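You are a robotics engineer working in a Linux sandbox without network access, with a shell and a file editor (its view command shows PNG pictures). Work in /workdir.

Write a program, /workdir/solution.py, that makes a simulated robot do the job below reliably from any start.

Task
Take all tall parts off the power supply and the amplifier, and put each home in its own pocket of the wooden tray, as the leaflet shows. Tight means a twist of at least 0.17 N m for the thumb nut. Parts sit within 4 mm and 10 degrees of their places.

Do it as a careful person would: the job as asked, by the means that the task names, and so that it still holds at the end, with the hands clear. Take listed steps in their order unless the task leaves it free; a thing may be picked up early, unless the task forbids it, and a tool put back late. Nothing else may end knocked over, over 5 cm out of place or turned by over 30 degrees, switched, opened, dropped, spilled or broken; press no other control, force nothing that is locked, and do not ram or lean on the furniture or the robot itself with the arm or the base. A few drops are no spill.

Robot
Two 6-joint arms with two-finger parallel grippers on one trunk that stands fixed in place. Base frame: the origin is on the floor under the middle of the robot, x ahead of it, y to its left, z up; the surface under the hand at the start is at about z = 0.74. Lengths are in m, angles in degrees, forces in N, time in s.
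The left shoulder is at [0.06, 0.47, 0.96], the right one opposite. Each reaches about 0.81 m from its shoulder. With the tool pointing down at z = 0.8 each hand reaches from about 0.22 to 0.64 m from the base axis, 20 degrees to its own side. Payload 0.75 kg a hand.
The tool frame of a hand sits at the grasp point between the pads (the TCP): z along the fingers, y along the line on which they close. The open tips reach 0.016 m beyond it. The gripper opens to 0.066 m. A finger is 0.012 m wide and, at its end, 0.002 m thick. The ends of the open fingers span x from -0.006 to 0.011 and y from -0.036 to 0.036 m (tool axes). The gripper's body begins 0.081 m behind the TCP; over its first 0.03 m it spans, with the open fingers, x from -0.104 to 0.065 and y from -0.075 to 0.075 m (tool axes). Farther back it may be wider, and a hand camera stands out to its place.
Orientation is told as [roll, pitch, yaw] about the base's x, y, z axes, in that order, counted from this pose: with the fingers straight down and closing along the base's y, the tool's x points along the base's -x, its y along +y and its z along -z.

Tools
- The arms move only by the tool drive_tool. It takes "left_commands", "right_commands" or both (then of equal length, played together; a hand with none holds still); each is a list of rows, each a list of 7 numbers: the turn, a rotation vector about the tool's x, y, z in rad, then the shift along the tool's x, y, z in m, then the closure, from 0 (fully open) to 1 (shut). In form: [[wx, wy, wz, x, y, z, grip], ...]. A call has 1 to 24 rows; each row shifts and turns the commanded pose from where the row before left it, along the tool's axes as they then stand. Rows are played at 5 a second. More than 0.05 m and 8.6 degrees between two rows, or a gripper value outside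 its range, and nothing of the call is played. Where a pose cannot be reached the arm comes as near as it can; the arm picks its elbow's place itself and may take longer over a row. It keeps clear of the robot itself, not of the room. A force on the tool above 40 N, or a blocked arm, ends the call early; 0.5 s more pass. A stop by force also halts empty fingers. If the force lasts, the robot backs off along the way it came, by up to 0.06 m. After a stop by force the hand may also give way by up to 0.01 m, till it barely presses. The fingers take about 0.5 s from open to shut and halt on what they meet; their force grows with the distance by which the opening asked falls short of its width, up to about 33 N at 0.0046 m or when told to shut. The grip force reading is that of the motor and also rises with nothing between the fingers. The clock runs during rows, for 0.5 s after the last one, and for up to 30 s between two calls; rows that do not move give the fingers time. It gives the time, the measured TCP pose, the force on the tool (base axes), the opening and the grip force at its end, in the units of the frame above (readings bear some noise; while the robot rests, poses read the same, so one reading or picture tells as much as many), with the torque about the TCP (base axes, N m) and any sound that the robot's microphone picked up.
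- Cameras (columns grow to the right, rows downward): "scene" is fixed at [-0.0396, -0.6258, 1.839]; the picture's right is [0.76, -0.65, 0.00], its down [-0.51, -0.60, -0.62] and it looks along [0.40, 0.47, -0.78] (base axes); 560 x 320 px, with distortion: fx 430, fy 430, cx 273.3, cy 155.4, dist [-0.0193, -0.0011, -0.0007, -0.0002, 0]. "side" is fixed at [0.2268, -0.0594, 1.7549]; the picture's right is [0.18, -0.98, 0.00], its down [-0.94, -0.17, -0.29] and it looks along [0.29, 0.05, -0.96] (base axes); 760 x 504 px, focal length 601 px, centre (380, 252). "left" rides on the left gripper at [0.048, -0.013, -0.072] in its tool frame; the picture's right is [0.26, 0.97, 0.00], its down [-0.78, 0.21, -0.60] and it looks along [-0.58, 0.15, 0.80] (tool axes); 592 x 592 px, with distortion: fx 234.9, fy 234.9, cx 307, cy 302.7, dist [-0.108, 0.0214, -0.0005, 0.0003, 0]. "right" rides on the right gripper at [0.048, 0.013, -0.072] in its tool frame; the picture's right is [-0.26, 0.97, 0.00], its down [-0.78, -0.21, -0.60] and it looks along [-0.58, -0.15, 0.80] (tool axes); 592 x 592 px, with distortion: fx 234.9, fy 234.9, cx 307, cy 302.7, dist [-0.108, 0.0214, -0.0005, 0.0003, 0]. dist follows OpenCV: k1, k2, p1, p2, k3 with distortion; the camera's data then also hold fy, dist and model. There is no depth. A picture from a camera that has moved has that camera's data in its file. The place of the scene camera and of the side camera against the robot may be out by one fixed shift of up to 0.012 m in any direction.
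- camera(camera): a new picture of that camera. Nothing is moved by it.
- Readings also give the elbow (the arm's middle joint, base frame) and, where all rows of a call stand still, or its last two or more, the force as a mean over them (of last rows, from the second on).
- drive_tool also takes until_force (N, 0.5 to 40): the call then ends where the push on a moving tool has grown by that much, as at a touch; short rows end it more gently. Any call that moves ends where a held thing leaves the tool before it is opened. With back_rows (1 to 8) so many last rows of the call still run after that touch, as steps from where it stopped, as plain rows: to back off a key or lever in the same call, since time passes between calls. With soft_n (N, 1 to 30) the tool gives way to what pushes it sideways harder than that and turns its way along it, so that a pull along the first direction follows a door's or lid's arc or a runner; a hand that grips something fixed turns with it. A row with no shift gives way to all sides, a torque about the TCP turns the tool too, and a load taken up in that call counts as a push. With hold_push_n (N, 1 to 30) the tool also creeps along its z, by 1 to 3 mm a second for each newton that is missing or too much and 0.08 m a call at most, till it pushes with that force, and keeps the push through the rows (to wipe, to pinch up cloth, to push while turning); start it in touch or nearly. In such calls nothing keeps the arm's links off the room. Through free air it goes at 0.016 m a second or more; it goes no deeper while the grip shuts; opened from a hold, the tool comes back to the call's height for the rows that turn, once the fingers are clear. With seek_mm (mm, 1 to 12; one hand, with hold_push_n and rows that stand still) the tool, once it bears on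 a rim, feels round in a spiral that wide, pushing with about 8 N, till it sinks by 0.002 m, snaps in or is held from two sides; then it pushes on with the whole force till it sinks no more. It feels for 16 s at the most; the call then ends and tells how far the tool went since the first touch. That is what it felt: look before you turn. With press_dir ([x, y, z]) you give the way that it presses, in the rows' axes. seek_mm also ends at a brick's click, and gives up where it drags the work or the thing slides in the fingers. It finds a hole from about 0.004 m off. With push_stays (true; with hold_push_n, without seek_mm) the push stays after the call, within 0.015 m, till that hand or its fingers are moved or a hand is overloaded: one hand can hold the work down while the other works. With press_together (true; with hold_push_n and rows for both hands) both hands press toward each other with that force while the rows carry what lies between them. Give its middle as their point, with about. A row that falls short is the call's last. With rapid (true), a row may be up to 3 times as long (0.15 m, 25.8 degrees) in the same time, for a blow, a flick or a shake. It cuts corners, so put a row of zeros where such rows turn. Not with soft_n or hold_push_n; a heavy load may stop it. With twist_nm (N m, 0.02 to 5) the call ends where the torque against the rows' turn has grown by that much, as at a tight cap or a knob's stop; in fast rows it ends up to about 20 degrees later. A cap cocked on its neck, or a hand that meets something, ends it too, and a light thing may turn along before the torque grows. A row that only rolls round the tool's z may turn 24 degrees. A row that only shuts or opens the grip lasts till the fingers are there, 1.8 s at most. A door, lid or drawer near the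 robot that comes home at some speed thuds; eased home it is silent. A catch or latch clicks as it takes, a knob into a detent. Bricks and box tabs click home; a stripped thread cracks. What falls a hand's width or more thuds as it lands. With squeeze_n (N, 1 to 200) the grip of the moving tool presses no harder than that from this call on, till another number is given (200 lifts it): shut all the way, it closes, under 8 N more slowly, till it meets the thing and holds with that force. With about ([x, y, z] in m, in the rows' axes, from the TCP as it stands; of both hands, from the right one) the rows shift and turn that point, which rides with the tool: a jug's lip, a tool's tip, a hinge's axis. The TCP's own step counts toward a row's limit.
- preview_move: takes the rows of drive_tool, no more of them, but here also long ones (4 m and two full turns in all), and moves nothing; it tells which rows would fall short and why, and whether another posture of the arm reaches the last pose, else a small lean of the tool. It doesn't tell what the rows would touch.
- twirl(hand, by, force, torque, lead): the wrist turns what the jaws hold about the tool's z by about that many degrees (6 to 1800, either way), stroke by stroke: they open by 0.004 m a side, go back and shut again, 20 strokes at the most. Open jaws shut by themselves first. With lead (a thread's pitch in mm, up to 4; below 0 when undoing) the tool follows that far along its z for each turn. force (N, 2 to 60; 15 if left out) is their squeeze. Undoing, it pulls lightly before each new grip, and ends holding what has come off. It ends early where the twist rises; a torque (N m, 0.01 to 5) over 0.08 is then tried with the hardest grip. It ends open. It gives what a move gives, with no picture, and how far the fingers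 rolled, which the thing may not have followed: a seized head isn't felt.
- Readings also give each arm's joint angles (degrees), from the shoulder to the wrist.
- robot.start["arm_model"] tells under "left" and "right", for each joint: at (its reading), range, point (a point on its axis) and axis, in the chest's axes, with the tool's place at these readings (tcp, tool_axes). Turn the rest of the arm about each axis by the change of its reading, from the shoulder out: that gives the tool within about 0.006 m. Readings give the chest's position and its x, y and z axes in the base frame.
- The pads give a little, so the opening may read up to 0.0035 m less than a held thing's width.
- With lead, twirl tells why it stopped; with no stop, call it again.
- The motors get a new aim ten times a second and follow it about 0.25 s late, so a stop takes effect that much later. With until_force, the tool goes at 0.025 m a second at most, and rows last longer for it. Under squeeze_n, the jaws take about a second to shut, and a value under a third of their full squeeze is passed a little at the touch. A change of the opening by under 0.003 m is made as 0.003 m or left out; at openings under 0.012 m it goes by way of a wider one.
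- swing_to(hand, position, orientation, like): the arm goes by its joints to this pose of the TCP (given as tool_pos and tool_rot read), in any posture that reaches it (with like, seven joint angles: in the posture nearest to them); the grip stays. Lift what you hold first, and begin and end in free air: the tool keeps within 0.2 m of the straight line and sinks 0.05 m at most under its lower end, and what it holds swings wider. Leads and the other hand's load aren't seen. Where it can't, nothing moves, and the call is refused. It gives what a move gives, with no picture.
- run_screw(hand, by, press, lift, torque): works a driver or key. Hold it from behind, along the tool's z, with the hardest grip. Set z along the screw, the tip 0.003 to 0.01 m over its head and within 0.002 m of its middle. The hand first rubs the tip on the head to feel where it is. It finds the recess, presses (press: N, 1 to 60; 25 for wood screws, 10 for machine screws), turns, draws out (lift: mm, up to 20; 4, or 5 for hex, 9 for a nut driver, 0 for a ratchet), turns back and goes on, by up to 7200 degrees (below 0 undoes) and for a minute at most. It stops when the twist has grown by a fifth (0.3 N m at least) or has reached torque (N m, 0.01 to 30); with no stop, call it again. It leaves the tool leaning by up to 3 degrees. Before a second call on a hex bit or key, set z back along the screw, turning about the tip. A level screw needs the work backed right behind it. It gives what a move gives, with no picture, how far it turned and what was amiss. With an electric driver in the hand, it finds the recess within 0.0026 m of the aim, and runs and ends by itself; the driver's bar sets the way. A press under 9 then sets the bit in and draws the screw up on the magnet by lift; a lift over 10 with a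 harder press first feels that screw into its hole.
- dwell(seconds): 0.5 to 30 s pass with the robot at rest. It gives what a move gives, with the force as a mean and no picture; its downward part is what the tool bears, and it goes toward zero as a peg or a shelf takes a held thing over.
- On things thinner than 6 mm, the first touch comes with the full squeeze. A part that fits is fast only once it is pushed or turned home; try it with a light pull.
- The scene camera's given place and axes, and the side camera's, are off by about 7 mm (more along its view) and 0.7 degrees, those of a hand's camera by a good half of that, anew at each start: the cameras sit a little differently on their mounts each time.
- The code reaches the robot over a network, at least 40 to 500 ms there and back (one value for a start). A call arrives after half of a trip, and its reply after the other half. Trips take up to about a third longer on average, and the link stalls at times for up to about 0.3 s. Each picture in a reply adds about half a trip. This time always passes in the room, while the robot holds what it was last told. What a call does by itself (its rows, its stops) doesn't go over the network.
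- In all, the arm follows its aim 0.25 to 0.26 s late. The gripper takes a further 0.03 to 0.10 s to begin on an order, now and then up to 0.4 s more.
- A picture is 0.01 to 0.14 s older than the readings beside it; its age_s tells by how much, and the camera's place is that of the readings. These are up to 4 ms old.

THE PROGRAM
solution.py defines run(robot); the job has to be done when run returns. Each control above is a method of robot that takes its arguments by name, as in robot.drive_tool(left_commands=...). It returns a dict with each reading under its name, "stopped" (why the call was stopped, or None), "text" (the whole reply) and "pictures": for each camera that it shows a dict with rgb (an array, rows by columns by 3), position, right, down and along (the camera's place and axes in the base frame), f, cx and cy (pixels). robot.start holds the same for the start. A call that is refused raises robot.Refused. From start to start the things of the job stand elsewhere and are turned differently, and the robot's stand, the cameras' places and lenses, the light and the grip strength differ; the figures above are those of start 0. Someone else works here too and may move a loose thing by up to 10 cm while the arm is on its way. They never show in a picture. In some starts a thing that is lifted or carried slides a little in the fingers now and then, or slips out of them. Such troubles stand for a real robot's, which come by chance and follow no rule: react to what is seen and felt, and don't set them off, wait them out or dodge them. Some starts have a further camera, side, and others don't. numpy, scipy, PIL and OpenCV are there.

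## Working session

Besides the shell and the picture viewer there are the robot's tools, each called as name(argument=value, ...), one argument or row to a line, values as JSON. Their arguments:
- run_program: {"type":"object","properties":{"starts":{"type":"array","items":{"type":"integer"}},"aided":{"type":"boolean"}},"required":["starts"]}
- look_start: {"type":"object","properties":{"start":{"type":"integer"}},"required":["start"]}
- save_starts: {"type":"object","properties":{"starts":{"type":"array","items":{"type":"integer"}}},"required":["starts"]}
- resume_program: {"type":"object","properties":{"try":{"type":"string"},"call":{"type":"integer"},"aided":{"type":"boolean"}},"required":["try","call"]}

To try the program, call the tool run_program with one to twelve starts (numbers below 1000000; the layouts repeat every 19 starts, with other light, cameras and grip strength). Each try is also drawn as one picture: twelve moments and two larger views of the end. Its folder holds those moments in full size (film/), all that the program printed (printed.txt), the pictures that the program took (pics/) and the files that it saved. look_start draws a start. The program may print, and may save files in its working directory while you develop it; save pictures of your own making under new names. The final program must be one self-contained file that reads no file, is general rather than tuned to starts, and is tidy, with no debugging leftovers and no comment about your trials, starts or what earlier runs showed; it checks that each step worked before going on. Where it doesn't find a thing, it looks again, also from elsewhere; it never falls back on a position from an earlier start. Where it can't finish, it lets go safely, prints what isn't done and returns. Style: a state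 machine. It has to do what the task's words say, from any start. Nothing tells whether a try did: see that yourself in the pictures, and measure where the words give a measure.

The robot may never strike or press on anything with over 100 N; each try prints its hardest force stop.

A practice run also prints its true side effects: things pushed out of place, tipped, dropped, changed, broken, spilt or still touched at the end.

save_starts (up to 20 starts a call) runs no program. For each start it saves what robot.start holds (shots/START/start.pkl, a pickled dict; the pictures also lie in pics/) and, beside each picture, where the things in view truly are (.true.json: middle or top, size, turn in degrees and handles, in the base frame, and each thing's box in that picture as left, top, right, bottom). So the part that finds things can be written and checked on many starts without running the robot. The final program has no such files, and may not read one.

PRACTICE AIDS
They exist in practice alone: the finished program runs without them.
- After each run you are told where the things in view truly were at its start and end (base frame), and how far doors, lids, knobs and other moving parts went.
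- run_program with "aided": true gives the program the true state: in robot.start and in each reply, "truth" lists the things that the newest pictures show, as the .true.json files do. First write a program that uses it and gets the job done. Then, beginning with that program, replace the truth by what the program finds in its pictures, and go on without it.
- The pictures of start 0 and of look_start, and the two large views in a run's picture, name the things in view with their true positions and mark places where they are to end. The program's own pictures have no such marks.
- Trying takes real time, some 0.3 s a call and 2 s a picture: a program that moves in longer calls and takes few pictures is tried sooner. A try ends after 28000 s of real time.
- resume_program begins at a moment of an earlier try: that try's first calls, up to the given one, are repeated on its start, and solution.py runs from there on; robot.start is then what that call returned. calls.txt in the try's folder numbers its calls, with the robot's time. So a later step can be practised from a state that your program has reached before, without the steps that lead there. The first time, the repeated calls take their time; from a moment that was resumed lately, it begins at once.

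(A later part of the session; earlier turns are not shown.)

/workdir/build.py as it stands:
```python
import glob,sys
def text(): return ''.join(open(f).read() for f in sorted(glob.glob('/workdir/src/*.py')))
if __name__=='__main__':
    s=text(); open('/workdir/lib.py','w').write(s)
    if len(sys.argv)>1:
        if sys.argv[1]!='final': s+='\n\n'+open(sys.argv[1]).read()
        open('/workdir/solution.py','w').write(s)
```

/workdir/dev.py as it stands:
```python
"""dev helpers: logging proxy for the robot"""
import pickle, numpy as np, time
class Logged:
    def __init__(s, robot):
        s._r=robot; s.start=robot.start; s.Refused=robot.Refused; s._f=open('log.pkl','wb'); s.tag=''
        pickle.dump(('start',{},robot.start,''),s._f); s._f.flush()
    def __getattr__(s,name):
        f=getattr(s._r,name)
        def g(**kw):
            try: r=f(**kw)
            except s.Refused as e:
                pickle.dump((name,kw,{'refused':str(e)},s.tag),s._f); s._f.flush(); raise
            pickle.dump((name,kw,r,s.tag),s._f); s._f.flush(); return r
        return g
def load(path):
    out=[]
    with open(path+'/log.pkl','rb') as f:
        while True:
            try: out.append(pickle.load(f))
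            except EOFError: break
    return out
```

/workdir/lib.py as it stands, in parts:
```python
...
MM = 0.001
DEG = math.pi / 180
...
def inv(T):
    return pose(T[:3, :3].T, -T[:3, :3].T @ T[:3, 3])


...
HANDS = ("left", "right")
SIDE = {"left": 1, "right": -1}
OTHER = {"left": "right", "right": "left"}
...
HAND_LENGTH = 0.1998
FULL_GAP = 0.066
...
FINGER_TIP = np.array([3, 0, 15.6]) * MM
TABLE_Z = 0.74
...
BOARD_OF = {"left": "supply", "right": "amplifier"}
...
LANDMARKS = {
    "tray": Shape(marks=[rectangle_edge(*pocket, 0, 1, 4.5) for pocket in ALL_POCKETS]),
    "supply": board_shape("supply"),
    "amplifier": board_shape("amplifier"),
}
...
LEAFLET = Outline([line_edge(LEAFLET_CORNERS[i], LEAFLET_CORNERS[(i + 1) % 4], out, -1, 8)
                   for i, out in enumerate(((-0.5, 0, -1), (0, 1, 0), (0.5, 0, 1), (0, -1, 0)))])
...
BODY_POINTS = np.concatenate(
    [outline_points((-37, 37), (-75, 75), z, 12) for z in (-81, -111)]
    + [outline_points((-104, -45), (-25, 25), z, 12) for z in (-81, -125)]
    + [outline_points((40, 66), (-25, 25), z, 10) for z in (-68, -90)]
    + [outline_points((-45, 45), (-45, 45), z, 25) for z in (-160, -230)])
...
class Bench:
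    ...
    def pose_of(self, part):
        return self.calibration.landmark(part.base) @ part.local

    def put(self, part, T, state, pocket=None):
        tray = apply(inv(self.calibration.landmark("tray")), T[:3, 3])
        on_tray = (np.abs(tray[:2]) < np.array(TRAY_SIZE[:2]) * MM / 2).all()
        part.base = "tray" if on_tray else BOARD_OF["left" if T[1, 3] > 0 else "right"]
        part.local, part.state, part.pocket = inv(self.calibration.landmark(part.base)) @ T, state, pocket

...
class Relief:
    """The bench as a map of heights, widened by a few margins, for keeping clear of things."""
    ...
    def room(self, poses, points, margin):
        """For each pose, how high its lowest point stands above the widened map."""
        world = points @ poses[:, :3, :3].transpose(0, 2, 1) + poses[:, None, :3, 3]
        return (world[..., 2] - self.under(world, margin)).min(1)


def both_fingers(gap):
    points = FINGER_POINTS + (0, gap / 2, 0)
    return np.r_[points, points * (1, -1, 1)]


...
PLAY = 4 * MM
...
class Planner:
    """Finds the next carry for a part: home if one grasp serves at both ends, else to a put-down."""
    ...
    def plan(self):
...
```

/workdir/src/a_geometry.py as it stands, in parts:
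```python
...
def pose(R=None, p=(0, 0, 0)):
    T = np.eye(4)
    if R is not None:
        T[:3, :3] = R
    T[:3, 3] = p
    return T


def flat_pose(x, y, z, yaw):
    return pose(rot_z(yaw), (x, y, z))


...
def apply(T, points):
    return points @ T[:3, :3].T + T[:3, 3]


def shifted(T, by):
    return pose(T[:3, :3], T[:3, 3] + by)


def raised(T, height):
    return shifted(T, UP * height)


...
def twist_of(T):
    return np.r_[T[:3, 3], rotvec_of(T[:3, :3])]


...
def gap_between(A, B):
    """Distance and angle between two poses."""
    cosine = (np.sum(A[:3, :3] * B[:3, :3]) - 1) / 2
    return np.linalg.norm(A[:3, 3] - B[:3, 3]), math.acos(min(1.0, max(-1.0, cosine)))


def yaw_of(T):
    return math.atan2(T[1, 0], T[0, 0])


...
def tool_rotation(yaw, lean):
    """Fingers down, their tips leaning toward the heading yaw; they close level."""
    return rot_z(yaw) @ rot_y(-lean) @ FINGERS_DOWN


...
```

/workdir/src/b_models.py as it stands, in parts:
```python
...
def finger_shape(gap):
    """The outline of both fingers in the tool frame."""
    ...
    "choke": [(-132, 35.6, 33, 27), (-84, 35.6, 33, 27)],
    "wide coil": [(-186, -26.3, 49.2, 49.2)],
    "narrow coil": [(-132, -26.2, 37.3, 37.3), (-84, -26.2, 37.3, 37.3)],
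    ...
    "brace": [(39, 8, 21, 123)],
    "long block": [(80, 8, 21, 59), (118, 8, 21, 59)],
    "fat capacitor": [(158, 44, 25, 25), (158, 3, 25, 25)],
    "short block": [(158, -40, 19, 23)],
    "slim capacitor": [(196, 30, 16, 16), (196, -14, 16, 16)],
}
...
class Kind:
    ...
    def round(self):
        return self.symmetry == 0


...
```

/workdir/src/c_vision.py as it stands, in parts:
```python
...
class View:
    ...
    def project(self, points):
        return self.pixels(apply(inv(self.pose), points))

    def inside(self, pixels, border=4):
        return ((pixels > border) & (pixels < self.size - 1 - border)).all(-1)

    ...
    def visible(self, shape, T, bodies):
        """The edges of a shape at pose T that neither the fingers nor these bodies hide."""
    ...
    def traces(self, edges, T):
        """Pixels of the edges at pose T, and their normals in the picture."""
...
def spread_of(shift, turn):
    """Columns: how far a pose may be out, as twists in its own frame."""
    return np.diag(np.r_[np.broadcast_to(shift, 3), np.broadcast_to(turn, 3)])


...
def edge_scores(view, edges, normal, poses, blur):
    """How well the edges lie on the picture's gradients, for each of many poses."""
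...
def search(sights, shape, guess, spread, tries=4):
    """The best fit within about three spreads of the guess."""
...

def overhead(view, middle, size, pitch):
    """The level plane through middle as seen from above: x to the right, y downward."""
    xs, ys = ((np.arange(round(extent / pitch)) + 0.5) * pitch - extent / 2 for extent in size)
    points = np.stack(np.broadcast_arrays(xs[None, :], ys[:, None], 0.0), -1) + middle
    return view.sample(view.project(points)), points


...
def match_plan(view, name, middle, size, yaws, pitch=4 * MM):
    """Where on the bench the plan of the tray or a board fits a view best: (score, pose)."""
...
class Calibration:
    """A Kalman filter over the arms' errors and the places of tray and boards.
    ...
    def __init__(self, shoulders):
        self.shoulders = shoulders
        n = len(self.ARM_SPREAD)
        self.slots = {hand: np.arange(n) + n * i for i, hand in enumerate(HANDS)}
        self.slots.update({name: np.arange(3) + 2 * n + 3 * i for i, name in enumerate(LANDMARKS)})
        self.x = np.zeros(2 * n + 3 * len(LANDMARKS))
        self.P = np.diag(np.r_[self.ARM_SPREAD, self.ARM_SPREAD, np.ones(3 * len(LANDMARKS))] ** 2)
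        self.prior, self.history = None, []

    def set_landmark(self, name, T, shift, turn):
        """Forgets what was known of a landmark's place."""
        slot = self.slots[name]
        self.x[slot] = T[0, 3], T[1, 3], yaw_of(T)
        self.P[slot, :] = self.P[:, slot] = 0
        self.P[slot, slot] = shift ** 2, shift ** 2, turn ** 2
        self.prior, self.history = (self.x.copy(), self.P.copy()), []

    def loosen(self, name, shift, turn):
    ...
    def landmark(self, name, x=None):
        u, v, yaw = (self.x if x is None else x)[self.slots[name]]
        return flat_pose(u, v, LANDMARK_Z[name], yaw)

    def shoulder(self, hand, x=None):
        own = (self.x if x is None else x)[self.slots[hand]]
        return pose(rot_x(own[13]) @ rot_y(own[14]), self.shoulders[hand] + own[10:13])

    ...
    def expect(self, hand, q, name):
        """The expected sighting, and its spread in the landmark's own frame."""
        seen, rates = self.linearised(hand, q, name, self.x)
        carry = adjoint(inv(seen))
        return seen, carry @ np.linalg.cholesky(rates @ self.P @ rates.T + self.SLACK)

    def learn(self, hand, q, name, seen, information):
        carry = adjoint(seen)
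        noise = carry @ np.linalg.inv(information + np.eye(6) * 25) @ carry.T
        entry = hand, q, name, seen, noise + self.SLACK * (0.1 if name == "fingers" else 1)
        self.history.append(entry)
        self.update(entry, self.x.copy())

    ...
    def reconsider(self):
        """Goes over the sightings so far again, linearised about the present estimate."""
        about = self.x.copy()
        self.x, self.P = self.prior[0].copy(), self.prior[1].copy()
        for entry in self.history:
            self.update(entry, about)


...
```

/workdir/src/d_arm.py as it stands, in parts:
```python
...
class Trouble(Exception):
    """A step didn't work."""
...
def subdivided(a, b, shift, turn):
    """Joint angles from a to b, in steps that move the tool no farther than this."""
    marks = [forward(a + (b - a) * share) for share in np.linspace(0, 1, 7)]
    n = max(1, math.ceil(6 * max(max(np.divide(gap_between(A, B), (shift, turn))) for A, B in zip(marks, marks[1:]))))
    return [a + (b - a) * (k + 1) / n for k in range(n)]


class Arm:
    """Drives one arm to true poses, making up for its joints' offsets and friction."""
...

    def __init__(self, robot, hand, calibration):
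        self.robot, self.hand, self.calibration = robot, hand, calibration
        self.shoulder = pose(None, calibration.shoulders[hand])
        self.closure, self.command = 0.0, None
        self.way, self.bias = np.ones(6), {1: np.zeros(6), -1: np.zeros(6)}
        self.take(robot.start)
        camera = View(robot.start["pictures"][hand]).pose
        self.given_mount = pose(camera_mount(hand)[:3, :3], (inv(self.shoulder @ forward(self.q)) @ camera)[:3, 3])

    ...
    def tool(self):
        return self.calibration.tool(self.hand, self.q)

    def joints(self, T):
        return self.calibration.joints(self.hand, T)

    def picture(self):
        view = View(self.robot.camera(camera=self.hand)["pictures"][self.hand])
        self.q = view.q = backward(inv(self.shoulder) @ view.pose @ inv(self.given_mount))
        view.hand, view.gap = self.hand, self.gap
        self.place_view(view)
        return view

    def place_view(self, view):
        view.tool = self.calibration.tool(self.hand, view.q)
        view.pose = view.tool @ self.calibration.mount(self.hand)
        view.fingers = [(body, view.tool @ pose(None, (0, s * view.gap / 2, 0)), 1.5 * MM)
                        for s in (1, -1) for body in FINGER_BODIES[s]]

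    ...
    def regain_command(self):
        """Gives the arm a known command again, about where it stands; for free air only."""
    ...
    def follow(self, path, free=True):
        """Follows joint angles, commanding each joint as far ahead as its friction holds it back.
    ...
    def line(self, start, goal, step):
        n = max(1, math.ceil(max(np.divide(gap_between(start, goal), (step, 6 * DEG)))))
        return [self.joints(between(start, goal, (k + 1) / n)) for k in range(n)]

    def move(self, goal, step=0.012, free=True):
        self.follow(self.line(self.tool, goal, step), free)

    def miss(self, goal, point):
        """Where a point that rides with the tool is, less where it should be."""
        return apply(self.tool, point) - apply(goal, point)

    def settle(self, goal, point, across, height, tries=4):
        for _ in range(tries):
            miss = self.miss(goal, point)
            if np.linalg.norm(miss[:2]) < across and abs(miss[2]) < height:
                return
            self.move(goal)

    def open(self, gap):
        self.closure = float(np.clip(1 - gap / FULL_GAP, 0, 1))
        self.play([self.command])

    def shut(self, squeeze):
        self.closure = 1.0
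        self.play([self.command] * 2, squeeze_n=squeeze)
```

```bash
cd /workdir; python3 - <<'E'
p='/workdir/src/c_vision.py'; s=open(p).read()
s=s.replace('''def overhead(view''','''def sweep(view, bodies, shape, attitudes, middle, size, pitch, count):
    """The likeliest places of a shape, in any of these attitudes, on a level patch of the bench."""
    tile = 16 * pitch
    offsets = (np.arange(16) - 7.5) * pitch
    steps = np.zeros((256, 4, 4))
    steps[:, :2, 3] = list(itertools.product(offsets, offsets))
    xs, ys = ((np.arange(n) - (n - 1) / 2) * tile for n in np.ceil(np.array(size) / tile))
    found = []
    for x, y, attitude in itertools.product(xs, ys, attitudes):
        T = shifted(attitude, middle + np.array([x, y, 0]))
        distance = np.linalg.norm(T[:3, 3] - view.pose[:3, 3])
        if not view.inside(view.project(T[:3, 3]), -40):
            continue
        edges = shape.edges(apply(inv(T), view.pose[:3, 3]))
        edges = edges[::math.ceil(len(edges) / 110)]
        blur = max(1.0, round(1.2 * view.focal[0] * pitch / distance) / 2)
        scores = edge_scores(view, edges, view.traces(edges, T)[1], T + steps, blur)
        found.append((scores.max(), T + steps[scores.argmax()]))
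    best = []
    for _, T in sorted(found, key=lambda entry: -entry[0]):
        if all(np.any(np.greater(gap_between(T, other), (3 * pitch, 20 * DEG))) for other in best):
            if len(view.visible(shape, T, bodies)) > 0.5 * len(shape.edges(apply(inv(T), view.pose[:3, 3]))):
                best.append(T)
                if len(best) == count:
                    break
    return best


def overhead(view''')
open(p,'w').write(s)
E
cat > src/f_job.py <<'E'
# ---------------------------------------------------------------- the job

def mirrored(hand, x, y, z, heading, lean):
    """A tool pose that is given for the left hand, or its mirror image for the right."""
    s = SIDE[hand]
    return pose(tool_rotation(s * heading * DEG, lean * DEG), (x, s * y, z))


PARKED = (0.33, 0.42, 0.96, 0, 15)
LOOKOUTS = {
    "tray": [(0.41, 0.06, 0.95, -5, 25), (0.47, 0.1, 0.97, -35, 20), (0.36, 0.0, 0.99, -15, 20)],
    "board": [(0.44, 0.34, 0.95, 0, 22), (0.48, 0.3, 0.97, 20, 15), (0.4, 0.42, 0.99, -20, 20)],
}
# Poses for calibrating, as offsets from a landmark's middle.
TRAY_VIEWS = [(-0.02, 0.15, 0.11, -75, 5), (0.0, 0.02, 0.1, -40, 38), (-0.07, 0.13, 0.1, 15, 12),
              (-0.09, 0.04, 0.11, -110, 10)]
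BOARD_VIEWS = [(0.05, 0.0, 0.13, 0, 5), (0.01, -0.05, 0.13, -80, 10), (0.0, 0.05, 0.13, 70, 10)]
SURE = 0.38


class Job:
    def __init__(self, robot):
        self.robot = robot
        chest = np.array(robot.start["chest position"])
        self.calibration = Calibration({hand: (chest + robot.start["arm_model"][hand]["point"][1]).round(3)
                                        for hand in HANDS})
        self.arms = {hand: Arm(robot, hand, self.calibration) for hand in HANDS}
        self.bench = Bench(self.calibration)
        self.found, self.views = set(), []

    # ------------------------------------------------------------ looking

    def learn_fingers(self, arm, view):
        seen, spread = self.calibration.expect(arm.hand, view.q, "fingers")
        view.fingers = []
        fit = search([(view, [])], finger_shape(view.gap), view.pose @ seen, spread)
        if fit.support > 0.55:
            self.calibration.learn(arm.hand, view.q, "fingers", inv(view.pose) @ fit.pose, fit.information)
        arm.place_view(view)

    def learn_landmark(self, arm, view, name, bodies):
        """True if the landmark is where it is expected, False if it isn't, None if it is out of sight."""
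        seen, spread = self.calibration.expect(arm.hand, view.q, name)
        if len(view.visible(LANDMARKS[name], view.pose @ seen, bodies)) < 50:
            return None
        fit = search([(view, bodies)], LANDMARKS[name], view.pose @ seen, spread)
        self.note("mark", name, fit, view.pose @ seen)
        if fit.support < SURE or fit.count < 40:
            return False
        self.calibration.learn(arm.hand, view.q, name, inv(view.pose) @ fit.pose, fit.information)
        arm.place_view(view)
        return True

    def look(self, arm, held=None):
        """Takes a picture and learns from the landmarks in it."""
        view = arm.picture()
        view.landmarks = {}
        for name in ("tray", BOARD_OF[arm.hand]):
            if name in self.found:
                bodies = self.bench.bodies() if self.found == set(LANDMARKS) else []
                if held:
                    bodies += [(body, view.tool @ inv(held[1]), 2 * MM) for body in held[0].kind.shape.bodies]
                view.landmarks[name] = self.learn_landmark(arm, view, name, bodies)
        return view

    def discover(self, arm, view, name):
        """Searches a whole picture for a landmark."""
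        if name == "tray":
            middle, size, yaws = (0.5, 0.0), (0.5, 0.5), np.r_[-120:-59:4, 60:121:4]
        else:
            middle, size, yaws = (0.5, 0.345 * SIDE[arm.hand]), (0.45, 0.4), np.r_[-110:-69:4]
        score, guess = match_plan(view, name, middle, size, yaws * DEG)
        fit = search([(view, [])], LANDMARKS[name], guess,
                     spread_of([4 * MM, 4 * MM, 7 * MM], [2.2 * DEG, 2.2 * DEG, 1.2 * DEG]), tries=8)
        self.note("discover %.2f" % score, name, fit, guess)
        return fit if fit.support > SURE and fit.count > 80 else None

    def find_landmark(self, arm, name):
        for lookout in LOOKOUTS["tray" if name == "tray" else "board"]:
            self.travel(arm, mirrored(arm.hand, *lookout))
            view = arm.picture()
            if not any(entry[0] == arm.hand for entry in self.calibration.history):
                self.learn_fingers(arm, view)
            fit = self.discover(arm, view, name)
            if fit:
                if name not in self.found:
                    self.calibration.set_landmark(name, fit.pose, 0.05, 6 * DEG)
                    self.found.add(name)
                self.calibration.learn(arm.hand, view.q, name, inv(view.pose) @ fit.pose, fit.information)
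                self.calibration.reconsider()
                self.views.append(view)
                return
        raise Trouble(f"the {name} wasn't found")

    def calibrate(self, arm, name, offsets):
        for x, y, z, heading, lean in offsets:
            middle = self.calibration.landmark(name)[:3, 3]
            self.travel(arm, within_reach(arm, shifted(mirrored(arm.hand, x, y, z, heading, lean), middle)))
            self.views.append(self.look(arm))
            self.calibration.reconsider()

    def find_leaflet(self):
        guess = flat_pose(0.68, 0.0, TABLE_Z, 0.0)
        for view in self.views:
            self.arms[view.hand].place_view(view)
        views = sorted(self.views, key=lambda view: -len(view.visible(LEAFLET, guess, [])))[:5]
        spread = spread_of([0.025, 0.035, 0], [0, 0, 7 * DEG])[:, [0, 1, 5]]
        fit = max((search([(view, []) for view in views[k:] + views[:k]], LEAFLET, guess, spread) for k in range(3)),
                  key=lambda fit: fit.support)
        self.note("leaflet", "", fit, flat_pose(0, 0, 0, 0))
        return fit.pose if fit.support > 0.3 else None

    def note(self, what, name, fit, guess):
        pass

    # ------------------------------------------------------------ moving

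    def travel(self, arm, goal, load=None):
        """Goes up, across and down, no higher than it takes to clear everything."""
        if not arm.known:
            arm.regain_command()
        start = arm.tool
        points = np.concatenate([both_fingers(arm.gap), BODY_POINTS] + ([] if load is None else [load]))
        relief = Relief(self.bench) if self.found == set(LANDMARKS) else None
        low = min(start[2, 3], goal[2, 3])
        for rise in np.arange(0, 0.2, 0.015):
            up, down = (within_reach(arm, raised(T, max(0, low + rise - T[2, 3]))) for T in (start, goal))
            across = subdivided(arm.joints(up), arm.joints(down), 0.012, 3 * DEG)
            poses = np.array([up] + [self.calibration.tool(arm.hand, q) for q in across])
            if relief is None or relief.room(poses, points, 16).min() > 14 * MM:
                break
        path = arm.line(start, up, 0.02) if gap_between(start, up)[0] > MM else []
        path += subdivided(arm.joints(up), arm.joints(down), 0.04, 7.5 * DEG)
        path += arm.line(down, goal, 0.02) if gap_between(down, goal)[0] > MM else []
        arm.follow(path)

    def park(self, arm):
        self.travel(arm, mirrored(arm.hand, *PARKED))


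def within_reach(arm, T, reach=0.595):
    """The pose drawn in toward the shoulder, if the arm can't stretch to it."""
    wrist = T[:3, 3] - T[:3, 2] * HAND_LENGTH - arm.shoulder[:3, 3]
    share = math.sqrt(reach ** 2 - wrist[2] ** 2) / math.hypot(wrist[0], wrist[1])
    return shifted(T, np.array([wrist[0], wrist[1], 0]) * min(0, share - 1))


E
python3 - <<'E'
p='/workdir/src/d_arm.py'; s=open(p).read()
s=s.replace("self.closure, self.command = 0.0, None","self.closure, self.command, self.known = 0.0, None, False")
open(p,'w').write(s)
p='/workdir/src/c_vision.py'; s=open(p).read()
s=s.replace('''        self.x[slot] = T[0, 3], T[1, 3], yaw_of(T)
        self.P[slot, :] = self.P[:, slot] = 0
        self.P[slot, slot] = shift ** 2, shift ** 2, turn ** 2
        self.prior, self.history = (self.x.copy(), self.P.copy()), []
''','''        for x, P in ((self.x, self.P), self.prior):
            x[slot] = T[0, 3], T[1, 3], yaw_of(T)
            P[slot, :] = P[:, slot] = 0
            P[slot, slot] = shift ** 2, shift ** 2, turn ** 2
''').replace("self.prior, self.history = None, []","self.prior, self.history = (self.x.copy(), self.P.copy()), []")
open(p,'w').write(s)
E
cat > x1.py <<'E'
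import sys,pickle,time
sys.path.insert(0,'/workdir')
from dev import Logged
U=np.array([1e3,1e3,1e3,1/DEG,1/DEG,1/DEG])
def note(self,what,name,fit,guess):
    print('  ',what,name,'%.2f'%fit.support,fit.count,np.round(twist_of(inv(guess)@fit.pose)*U,1))
Job.note=note
def state(arm): return 'gap %.1f F %s t %.0f %s'%(arm.gap*1e3,arm.force,arm.reply['t'],arm.reply.get('stopped'))
def survey(job):
    for h in HANDS:
        job.park(job.arms[h])
    for h in HANDS:
        arm=job.arms[h]
        job.find_landmark(arm,'tray'); job.calibrate(arm,'tray',TRAY_VIEWS)
        job.find_landmark(arm,BOARD_OF[h]); job.calibrate(arm,BOARD_OF[h],BOARD_VIEWS)
        job.park(arm)
    job.bench.leaflet=job.find_leaflet()
    for n in LANDMARKS: T=job.calibration.landmark(n); print(n,np.round(T[:3,3],4),round(yaw_of(T)/DEG,2))
def save(job,name='state'):
    pickle.dump(dict(cal=job.calibration.__dict__,leaflet=job.bench.leaflet,parts=[(p.kind.name,p.base,p.local,p.state,p.pocket) for p in job.bench.parts],
      arms={h:{k:v for k,v in a.__dict__.items() if k not in('robot','calibration')} for h,a in job.arms.items()}),open(name+'.pkl','wb'))
def rep(arm,goal,tag):
    print('   ',tag,'miss',np.round(arm.miss(goal,FINGER_TIP)*1e3,1),'dq',np.round((arm.q-arm.joints(goal))/DEG,2),state(arm))
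def carry(job,part,leg):
    arm=job.arms[leg.hand]; B=job.bench
    print(part.kind.name,leg.hand,'lean',round(math.asin(-leg.grasp[2,0])/DEG),'cost %.1f'%leg.cost,leg.pocket)
    job.park(job.arms[OTHER[leg.hand]]) if gap_between(job.arms[OTHER[leg.hand]].tool,mirrored(OTHER[leg.hand],*PARKED))[0]>.05 else None
    goal=lambda: B.pose_of(part)@leg.grasp
    arm.closure=1-min(FULL_GAP,leg.width+2*PLAY+2*MM)/FULL_GAP
    job.travel(arm,raised(goal(),.045)); rep(arm,raised(goal(),.045),'over'); job.look(arm)
    arm.move(raised(goal(),.015)); rep(arm,raised(goal(),.015),'+15')
    arm.move(goal(),.006); rep(arm,goal(),'at')
    arm.settle(goal(),FINGER_TIP,.8*MM,.8*MM); rep(arm,goal(),'settled'); arm.picture()
    arm.shut(20); rep(arm,goal(),'shut'); G=inv(B.pose_of(part))@arm.tool; arm.picture()
    return arm,G
def lift(job,part,arm,G):
    T=arm.tool
    for z in (.004,.01,.02,.045):
        arm.move(raised(T,z),.005,free=False); rep(arm,raised(T,z),'lift')
    part.state='held'; arm.picture()
def place(job,part,leg,arm,G):
    B=job.bench; G=G.copy(); G[:3,3]+=G[:3,1]*(G[:3,1]@(leg.grasp[:3,3]-G[:3,3])); foot=inv(G)[:3,3]
    local=inv(job.calibration.landmark('tray'))@leg.goal
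    goal=lambda: job.calibration.landmark('tray')@local@G
    load=apply(inv(G),np.concatenate([b.corners for b in part.kind.shape.bodies]))
    job.travel(arm,raised(goal(),.035),load); rep(arm,raised(goal(),.035),'over'); job.look(arm,(part,G))
    arm.move(raised(goal(),.016)); rep(arm,raised(goal(),.016),'+16')
    arm.move(raised(goal(),.008),.004); rep(arm,raised(goal(),.008),'+8')
    arm.settle(raised(goal(),.008),foot,.6*MM,1.5*MM); rep(arm,raised(goal(),.008),'settled');  job.look(arm,(part,G))
    for z in (0,-.003,-.006):
        arm.move(raised(goal(),z),.003,free=False); rep(arm,goal(),'in %.0f'%(z*1e3))
    arm.picture()
    arm.open(leg.width+2*PLAY); rep(arm,goal(),'open')
    arm.move(raised(goal(),.045),.008); rep(arm,raised(goal(),.045),'up')
    B.put(part,job.calibration.landmark('tray')@local,'home' if leg.pocket else 'loose',leg.pocket); job.look(arm)
def run(robot):
    robot=Logged(robot); job=Job(robot); survey(job); save(job)
    for name in ('fat capacitor','long block','slim capacitor','wide coil','choke'):
        part=[p for p in job.bench.parts if p.kind.name==name and p.state=='mounted'][0]
        leg=Planner(job.bench,part).plan()
        arm,G=carry(job,part,leg); lift(job,part,arm,G); place(job,part,leg,arm,G)
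E
python3 build.py x1.py; python3 -c "import solution"
```

```text
(no output)
```

run_program(
  starts=[0],
)

```text
start 0: the program crashed; ended at 231 s after 149 calls; force stops 0; side effects: none; picture: runs/006_start0/film.png
truly, at the start (base frame, m): pocket tray middle [0.513, -0.007, 0.746], turned -88.0 degrees; main transformer middle [0.51, 0.383, 0.764], turned -90.0 degrees; little choke middle [0.578, 0.3, 0.76], turned -90.0 degrees; little choke middle [0.442, 0.3, 0.76], turned -90.0 degrees; wide ring coil middle [0.51, 0.3, 0.755], turned -90.0 degrees; narrow ring coil middle [0.442, -0.291, 0.753], turned -90.0 degrees; narrow ring coil middle [0.442, -0.399, 0.753], turned -90.0 degrees; long cooling block middle [0.566, -0.291, 0.764], turned -90.0 degrees; long cooling block middle [0.566, -0.399, 0.764], turned -90.0 degrees; short cooling block middle [0.465, -0.345, 0.759], turned -90.0 degrees; fat capacitor middle [0.58, -0.345, 0.765], turned -90.0 degrees; fat capacitor middle [0.526, -0.345, 0.765], turned -90.0 degrees; slim capacitor middle [0.499, -0.291, 0.759], turned -90.0 degrees; slim capacitor middle [0.499, -0.399, 0.759], turned -90.0 degrees; shield cover middle [0.673, 0.28, 0.761], turned 110.0 degrees; steel brace middle [0.51, 0.383, 0.793], turned -90.0 degrees
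truly, at the end (base frame, m): pocket tray middle [0.513, -0.007, 0.746], turned -88.0 degrees; main transformer middle [0.51, 0.383, 0.764], turned -90.0 degrees; little choke middle [0.578, 0.3, 0.76], turned -90.0 degrees; little choke middle [0.442, 0.3, 0.76], turned -90.0 degrees; wide ring coil middle [0.51, 0.3, 0.755], turned -88.0 degrees; narrow ring coil middle [0.442, -0.291, 0.753], turned -90.0 degrees; narrow ring coil middle [0.442, -0.399, 0.753], turned -90.0 degrees; long cooling block middle [0.528, -0.123, 0.763], turned -88.0 degrees; long cooling block middle [0.566, -0.399, 0.764], turned -90.0 degrees; short cooling block middle [0.465, -0.345, 0.759], turned -90.0 degrees; fat capacitor middle [0.58, -0.345, 0.765], turned -90.0 degrees; fat capacitor middle [0.523, -0.164, 0.764], turned -72.0 degrees; slim capacitor middle [0.508, -0.203, 0.758], turned -72.0 degrees; slim capacitor middle [0.499, -0.399, 0.759], turned -90.0 degrees; shield cover middle [0.673, 0.28, 0.761], turned 110.0 degrees; steel brace middle [0.51, 0.383, 0.793], turned -90.0 degrees
8] t 201 None
    open miss [ 0.8  0.5 -2.4] dq [ 0.07  0.4  -0.28 -0.18 -0.17 -0.03] gap 20.9 F [-0.6 -0.3  0. ] t 204 None
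    up miss [ 1.5  0.6 -0.7] dq [ 0.04  0.11 -0.06 -0.15 -0.42 -0.09] gap 20.9 F [-2.  -1.6 -6. ] t 206 None
   mark tray 0.82 88 [ 0.2  0.3 -0.1  0.  -0.  -0. ]
   mark amplifier 0.65 152 [ 0.2 -0.2 -0.1 -0.  -0.  -0. ]
wide coil left lean 0 cost 0.0 (-186, -26.3, 49.2, 49.2)
    over miss [ 1.5  0.7 -2.5] dq [ 0.08  0.42 -0.24  0.15 -0.22 -0.14] gap 55.1 F [-13.2   4.9   1. ] t 213 None
   mark tray 0.79 58 [-0.3  1.  -0.3  0.1  0.   0.1]
   mark supply 0.69 159 [-0.   0.6  0.1  0.1  0.  -0.1]
    +15 miss [-0.7  0.4 -0.9] dq [ 0.02 -0.06  0.32 -0.02 -0.3   0.27] gap 55.1 F [ 3.9 -1.1  3.8] t 215 None
    at miss [ 1.3 -1.8  1.8] dq [-0.11 -0.17 -0.08 -0.08 -0.18 -0.16] gap 55.1 F [-11.4   5.7   3.9] t 216 None
    settled miss [-0.4  0.6 -1.9] dq [-0.05  0.17  0.12  0.26 -0.22  0.4 ] gap 55.1 F [ 0.8 -0.4  2.1] t 221 None
    shut miss [-1.7  1.3 -2.3] dq [-0.05  0.28 -0.03  0.33  0.32  0.39] gap 43.2 F [-6.   2.7  4. ] t 223 None
    lift miss [-0.4  0.2 -4.1] dq [-0.08  0.53 -0.08  0.24 -0.24 -0.17] gap 43.2 F [  6.1  -0.8 -13.2] t 225 None
    lift miss [-1.2  0.2 -9.6] dq [-0.01  1.14 -0.02 -0.02 -0.72 -0.15] gap 43.2 F [ 13.3  -5.5 -18. ] t 226 None
    lift miss [ -4.8   1.2 -13.3] dq [ 0.02  1.52  0.11 -0.23 -0.26  0.34] gap 43.2 F [  6.1  -2.4 -17.9] t 228 None
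Traceback (most recent call last):
  File "solution.py", line 1457, in run
    arm,G=carry(job,part,leg); lift(job,part,arm,G); place(job,part,leg,arm,G)
                               ~~~~^^^^^^^^^^^^^^^^
  File "solution.py", line 1435, in lift
    arm.move(raised(T,z),.005,free=False); rep(arm,raised(T,z),'lift')
    ~~~~~~~~^^^^^^^^^^^^^^^^^^^^^^^^^^^^^
  File "solution.py", line 994, in move
    self.follow(self.line(self.tool, goal, step), free)
    ~~~~~~~~~~~^^^^^^^^^^^^^^^^^^^^^^^^^^^^^^^^^^^^^^^^
  File "solution.py", line 983, in follow
    self.play(commands)
    ~~~~~~~~~^^^^^^^^^^
  File "solution.py", line 968, in play
    raise Trouble(f"the {self.hand} arm was stopped: {reply['stopped']}")
<run_path>.Trouble: the left arm was stopped: stopped in row 5 (left hand): the held thing left the tool; the commanded pose is now the measured one
```

```bash
cd /workdir; cut -c1-135 runs/006_start0/printed.txt | head -104
```

```text
   discover 0.63 tray 0.87 510 [ 1.7 -0.3  2.3  1.1  2.1 -0.7]
   mark tray 0.81 510 [ 1.8  0.2 -1.1 -0.   0.1 -0.1]
   mark tray 0.79 342 [-1.5  1.1  1.1  0.2  0.2  0.2]
   mark tray 0.84 300 [-1.8  0.1 -1.1  0.   0.2  0.1]
   mark tray 0.78 243 [ 1.6 -1.2 -0.2 -0.1 -0.2 -0.1]
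   discover 0.54 supply 0.71 218 [ 0.3 -0.7  1.4  0.5  0.  -0.6]
   mark tray 0.83 58 [-1.7  0.7 -1.9  0.1  0.2  0. ]
   mark supply 0.59 128 [-0.3  0.7  0.   0.1  0.   0.1]
   mark tray 0.80 478 [-0.  -0.7 -0.2 -0.   0.  -0. ]
   mark supply 0.66 189 [ 0.9 -0.2  0.3 -0.  -0.1  0. ]
   mark supply 0.66 166 [-0.9 -0.8  0.3 -0.1  0.1  0. ]
   discover 0.74 tray 0.89 510 [ 0.5 -1.8  1.5 -0.2 -0.   0.3]
   mark tray 0.87 510 [ 0.8 -0.9 -0.7  0.  -0.1 -0. ]
   mark tray 0.87 381 [-0.4 -0.3  0.3 -0.1  0.  -0. ]
   mark tray 0.87 259 [-0.3  0.8 -0.2  0.  -0.   0. ]
   mark tray 0.87 271 [ 0.3 -0.3  0.2  0.   0.  -0. ]
   discover 0.47 amplifier 0.72 234 [ 1.4 -0.4 -1.1 -0.  -0.1 -0.3]
   mark tray 0.85 72 [-0.5  0.6  0.3  0.   0.  -0. ]
   mark amplifier 0.77 150 [-0.1 -1.2 -0.6 -0.2  0.1  0. ]
   mark tray 0.88 504 [ 0.1 -0.1 -0.2  0.  -0.1 -0. ]
   mark amplifier 0.84 198 [ 0.5 -1.  -0.3 -0.1 -0.   0. ]
   mark amplifier 0.81 201 [ 0.4  0.7 -0.   0.1 -0.   0.1]
   leaflet  0.41 586 [665.9  -4.3 740.    0.    0.   -9.4]
tray [ 0.5168 -0.0106  0.752 ] -87.85
supply [0.5149 0.3415 0.7466] -90.14
amplifier [ 0.5126 -0.3487  0.7466] -90.24
fat capacitor right lean 0 cost 0.0 (158, 3, 25, 25)
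    over miss [2.4 0.6 0.7] dq [-0.03  0.2  -0.53  0.07  0.07 -0.13] gap 32.0 F [-13.2  -3.3   0.1] t 91 None
   mark tray 0.87 57 [-0.2 -0.1  0.3 -0.   0.   0. ]
   mark amplifier 0.84 127 [-0.4 -0.2 -0.4 -0.   0.   0. ]
    +15 miss [-2.9  0.5 -3. ] dq [0.08 0.28 0.13 0.16 0.23 0.35] gap 32.0 F [2.3 0.5 4.1] t 93 None
    at miss [-0.9  1.1 -0.8] dq [ 0.13  0.03  0.13  0.04 -0.1   0.06] gap 32.0 F [0.5 0.7 4. ] t 95 None
    settled miss [ 0.1  0.  -1.3] dq [-0.01  0.2  -0.08  0.04 -0.05  0.01] gap 32.0 F [-12.7  -2.2   2.6] t 99 None
    shut miss [-0.   0.3 -1.3] dq [-0.03  0.25 -0.18  0.16  0.1  -0.17] gap 20.9 F [-12.3  -2.7   2.1] t 101 None
    lift miss [ 0.5  0.2 -1. ] dq [ 0.02  0.19 -0.13 -0.05 -0.08  0.41] gap 20.9 F [ 0.   0.8 -6.8] t 103 None
    lift miss [-0.1 -0.9 -0.7] dq [-0.08  0.12 -0.08 -0.06  0.13  0.31] gap 20.9 F [ 0.1  1.7 -7.2] t 105 None
    lift miss [1.9 0.1 0.3] dq [-0.03  0.07 -0.2  -0.05 -0.19 -0.04] gap 20.9 F [ 3.7  0.8 -6.3] t 106 None
    lift miss [ 0.1 -0.2 -0.4] dq [-0.05 -0.1   0.27  0.06 -0.41 -0.22] gap 20.9 F [-1.2  0.1 -6.4] t 108 None
    over miss [-2.3 -2.5 -3.3] dq [-0.12 -0.03  0.73  0.08 -0.13  0.22] gap 20.9 F [-10.3  -7.2   2.2] t 111 None
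   mark tray 0.82 125 [-0.7  0.2  0.2  0.1  0.   0.1]
    +16 miss [-0.6 -0.5 -1.8] dq [-0.04  0.22 -0.06  0.08  0.12  0.23] gap 20.9 F [-15.6 -10.3   1.3] t 113 None
    +8 miss [4.3 2.8 5.4] dq [-0.02 -0.35 -0.41  0.06 -0.47  0.05] gap 20.9 F [-0.3 -0.8  3.9] t 114 None
    settled miss [0.6 2.  3.3] dq [ 0.12 -0.11 -0.46  0.07  0.34 -0.1 ] gap 20.9 F [-4.5 -2.9 -4.3] t 119 None
   mark tray 0.81 114 [-0.5  0.2  0.3  0.   0.   0.1]
    in 0 miss [0.4 1.1 0.9] dq [ 0.09  0.03 -0.25 -0.03  0.1   0.01] gap 20.9 F [0.7 1.1 3.5] t 122 None
    in -3 miss [ 0.2  0.5 -2.6] dq [ 0.01  0.25  0.03  0.07 -0.4  -0.01] gap 20.9 F [-1.5 -0.9  5.8] t 123 None
    in -6 miss [ 0.3  0.5 -2.6] dq [ 0.    0.27 -0.01  0.07 -0.38 -0.01] gap 20.9 F [-5.9 -3.3  8.3] t 125 None
    open miss [ 0.5  0.6 -2.5] dq [ 0.    0.31 -0.12  0.07 -0.31 -0.02] gap 30.6 F [-6.5 -4.5 -1. ] t 127 None
    up miss [-1.4 -0.7 -1. ] dq [-0.01 -0.16  0.51  0.07 -0.17 -0.02] gap 30.6 F [-2.1 -0.3 -6.1] t 129 None
   mark tray 0.77 158 [-0.1 -0.2 -0.  -0.   0.   0.1]
   mark amplifier 0.61 71 [ 0.2 -0.2  0.1 -0.  -0.  -0. ]
long block right lean 10 cost 0.4 (118, 8, 21, 59)
    over miss [ 1.9  1.8 -0.2] dq [ 0.11  0.47 -0.84  0.03  0.36 -0.31] gap 27.7 F [16.4  6.2 -3.1] t 132 None
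   mark tray 0.88 58 [ 0.   0.4 -0.   0.  -0.  -0. ]
   mark amplifier 0.69 147 [ 0.6 -0.1  0.2 -0.  -0.1 -0. ]
    +15 miss [-1.   0.3 -0.4] dq [ 0.01 -0.01  0.07  0.19  0.11 -0.2 ] gap 27.7 F [4.4 2.  3.6] t 134 None
    at miss [-1.8 -0.7 -2. ] dq [-0.1   0.1   0.21  0.3   0.05 -0.36] gap 27.7 F [0.6 1.9 3.6] t 136 None
    settled miss [2.  0.1 1.3] dq [ 0.03  0.08 -0.41 -0.28  0.12  0.09] gap 27.7 F [-1.5  0.6 -5. ] t 141 None
    shut miss [4.4 0.2 4.6] dq [-0.05 -0.25 -0.41 -0.3  -0.18  0.01] gap 17.3 F [-2.7  1.6  0. ] t 143 None
    lift miss [-1.2 -0.7 -1.7] dq [-0.03  0.21 -0.11  0.03  0.35  0.03] gap 17.3 F [-2.1 -0.9 -7.1] t 144 None
    lift miss [-0.2 -0.6  1. ] dq [-0.06 -0.02 -0.2   0.07  0.45 -0.05] gap 17.3 F [10.3  4.2 -3.7] t 146 None
    lift miss [-2.1 -0.7 -1.2] dq [-0.02 -0.03  0.26  0.11  0.19  0.09] gap 17.3 F [-1.3 -1.2 -7.2] t 147 None
    lift miss [-1.8 -0.4 -1.2] dq [ 0.01  0.03  0.14  0.06  0.25 -0.24] gap 17.3 F [-1.  -0.1 -6.9] t 150 None
    over miss [-2.8 -3.  -3.7] dq [-0.02  0.12  0.43 -0.11  0.38  0.49] gap 17.3 F [-11.1 -10.    1.3] t 153 None
   mark tray 0.83 227 [-0.2  0.   0.  -0.1 -0.   0. ]
   mark amplifier 0.67 107 [ 0.2 -0.1  0.2  0.  -0.  -0. ]
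    +16 miss [1.1 1.9 1.3] dq [ 0.01  0.01 -0.26  0.2  -0.18  0.11] gap 17.3 F [5.5 3.4 1.9] t 155 None
    +8 miss [1.3 2.4 4.5] dq [ 0.03 -0.48  0.11  0.19 -0.43  0.02] gap 17.3 F [2.5 1.7 3.3] t 156 None
    settled miss [ 0.2 -0.3  1. ] dq [-0.06  0.25 -0.75  0.14  0.9  -0.06] gap 17.3 F [-3.5 -2.9 -6.2] t 160 None
   mark tray 0.83 184 [-0.1  0.4 -0.1 -0.  -0.   0. ]
   mark amplifier 0.63 92 [-0.   0.3  0.1  0.  -0.   0. ]
    in 0 miss [0.3 1.6 1.3] dq [ 0.1   0.13 -0.51  0.05  0.33 -0.13] gap 17.3 F [2.9 2.9 7.4] t 162 None
    in -3 miss [ 0.6  2.3 -3. ] dq [ 0.04  0.52 -0.42  0.3  -0.35 -0.26] gap 17.3 F [2.6 3.9 6.2] t 164 None
    in -6 miss [ 0.8  2.3 -3.2] dq [ 0.06  0.65 -0.62  0.18 -0.19  0.02] gap 17.3 F [-6.2 -4.2  5.3] t 165 None
    open miss [ 1.1  2.1 -3.2] dq [ 0.09  0.66 -0.63  0.01 -0.2   0.13] gap 25.9 F [-4.1 -2.7  0.1] t 168 None
    up miss [-2.3 -3.   0.2] dq [-0.11 -0.46  0.78  0.08  0.19 -0.06] gap 25.9 F [-2.5 -2.1 -6.9] t 170 None
   mark tray 0.80 257 [-0.3  1.   0.   0.1 -0.   0.1]
   mark amplifier 0.69 124 [ 0.2  0.2  0.2  0.  -0.   0. ]
slim capacitor right lean 0 cost 0.0 (196, -14, 16, 16)
    over miss [2.9 2.1 0.3] dq [ 0.13  0.13 -0.31 -0.06 -0.47  0.25] gap 23.0 F [14.1  6.1 -2.2] t 173 None
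   mark tray 0.82 54 [-0.1  0.9  0.5  0.1  0.  -0. ]
   mark amplifier 0.70 134 [ 0.2  0.2  0.4  0.  -0.1 -0. ]
    +15 miss [ 0.9 -0.1 -1.2] dq [-0.06  0.23 -0.17  0.02 -0.1  -0.18] gap 23.0 F [3.4 1.8 3.7] t 175 None
    at miss [-1.8  0.5  0.7] dq [ 0.13 -0.33  0.47  0.02 -0.17  0.01] gap 23.0 F [2.5 1.8 3.8] t 177 None
    settled miss [-0.5  0.1 -0.4] dq [ 0.03 -0.1   0.29  0.01 -0.32 -0.08] gap 23.0 F [13.2  5.2 -4.1] t 182 None
    shut miss [-0.7  0.4  0.1] dq [ 0.16 -0.16  0.28 -0.24 -0.23  0.19] gap 11.9 F [ 5.7  1.5 -0.4] t 184 None
    lift miss [1.4 1.  0.1] dq [ 0.    0.02 -0.06  0.12 -0.34  0.04] gap 11.9 F [ 4.4  0.9 -5.3] t 185 None
    lift miss [ 0.7  1.3 -0.2] dq [ 0.02  0.03 -0.01  0.25 -0.31  0.08] gap 11.9 F [ 1.4  1.3 -5.1] t 186 None
    lift miss [-0.   1.  -1.6] dq [ 0.05  0.24 -0.08  0.17 -0.15  0.16] gap 11.9 F [-3.2 -0.7 -7. ] t 188 None
    lift miss [-0.1  0.2 -0.9] dq [-0.04  0.02  0.16  0.15 -0.29  0.09] gap 11.9 F [-0.4 -0.7 -6.9] t 190 None
    over miss [-0.2 -1.2  1.6] dq [-0.08 -0.2   0.05 -0.06  0.29  0.06] gap 11.9 F [-13.4  -8.5   1.3] t 192 None
   mark tray 0.82 74 [-0.1  0.4  0.2  0.1  0.   0. ]
   mark amplifier 0.64 147 [ 0.2  0.1  0.   0.  -0.   0. ]
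    +16 miss [1.1 1.1 1.2] dq [ 0.06 -0.08 -0.1  -0.05 -0.18 -0.1 ] gap 11.9 F [4.4 2.4 3. ] t 194 None
    +8 miss [0.5 0.  0.1] dq [-0.    0.11 -0.24 -0.06  0.17 -0.16] gap 11.9 F [1.4 1.5 4.4] t 196 None
    settled miss [0.5 0.  0.1] dq [-0.    0.11 -0.24 -0.06  0.17 -0.16] gap 11.9 F [1.4 1.5 4.4] t 196 None
   mark amplifier 0.56 114 [ 0.2 -0.2 -0.1 -0.  -0.  -0. ]
    in 0 miss [-0.2 -0.7 -0.3] dq [-0.03  0.19 -0.31 -0.08  0.47  0.23] gap 11.9 F [-7.4 -5.3  3.1] t 198 None
    in -3 miss [ 0.4  0.3 -2.2] dq [ 0.08  0.43 -0.38 -0.18  0.1   0.08] gap 11.9 F [4.6 1.7 7. ] t 199 None
    in -6 miss [ 0.6  0.4 -2.5] dq [ 0.07  0.43 -0.32 -0.18 -0.06 -0.02] gap 11.9 F [ 2.2  2.7 10.8] t 201 None
    open miss [ 0.8  0.5 -2.4] dq [ 0.07  0.4  -0.28 -0.18 -0.17 -0.03] gap 20.9 F [-0.6 -0.3  0. ] t 204 None
    up miss [ 1.5  0.6 -0.7] dq [ 0.04  0.11 -0.06 -0.15 -0.42 -0.09] gap 20.9 F [-2.  -1.6 -6. ] t 206 None
   mark tray 0.82 88 [ 0.2  0.3 -0.1  0.  -0.  -0. ]
   mark amplifier 0.65 152 [ 0.2 -0.2 -0.1 -0.  -0.  -0. ]
```

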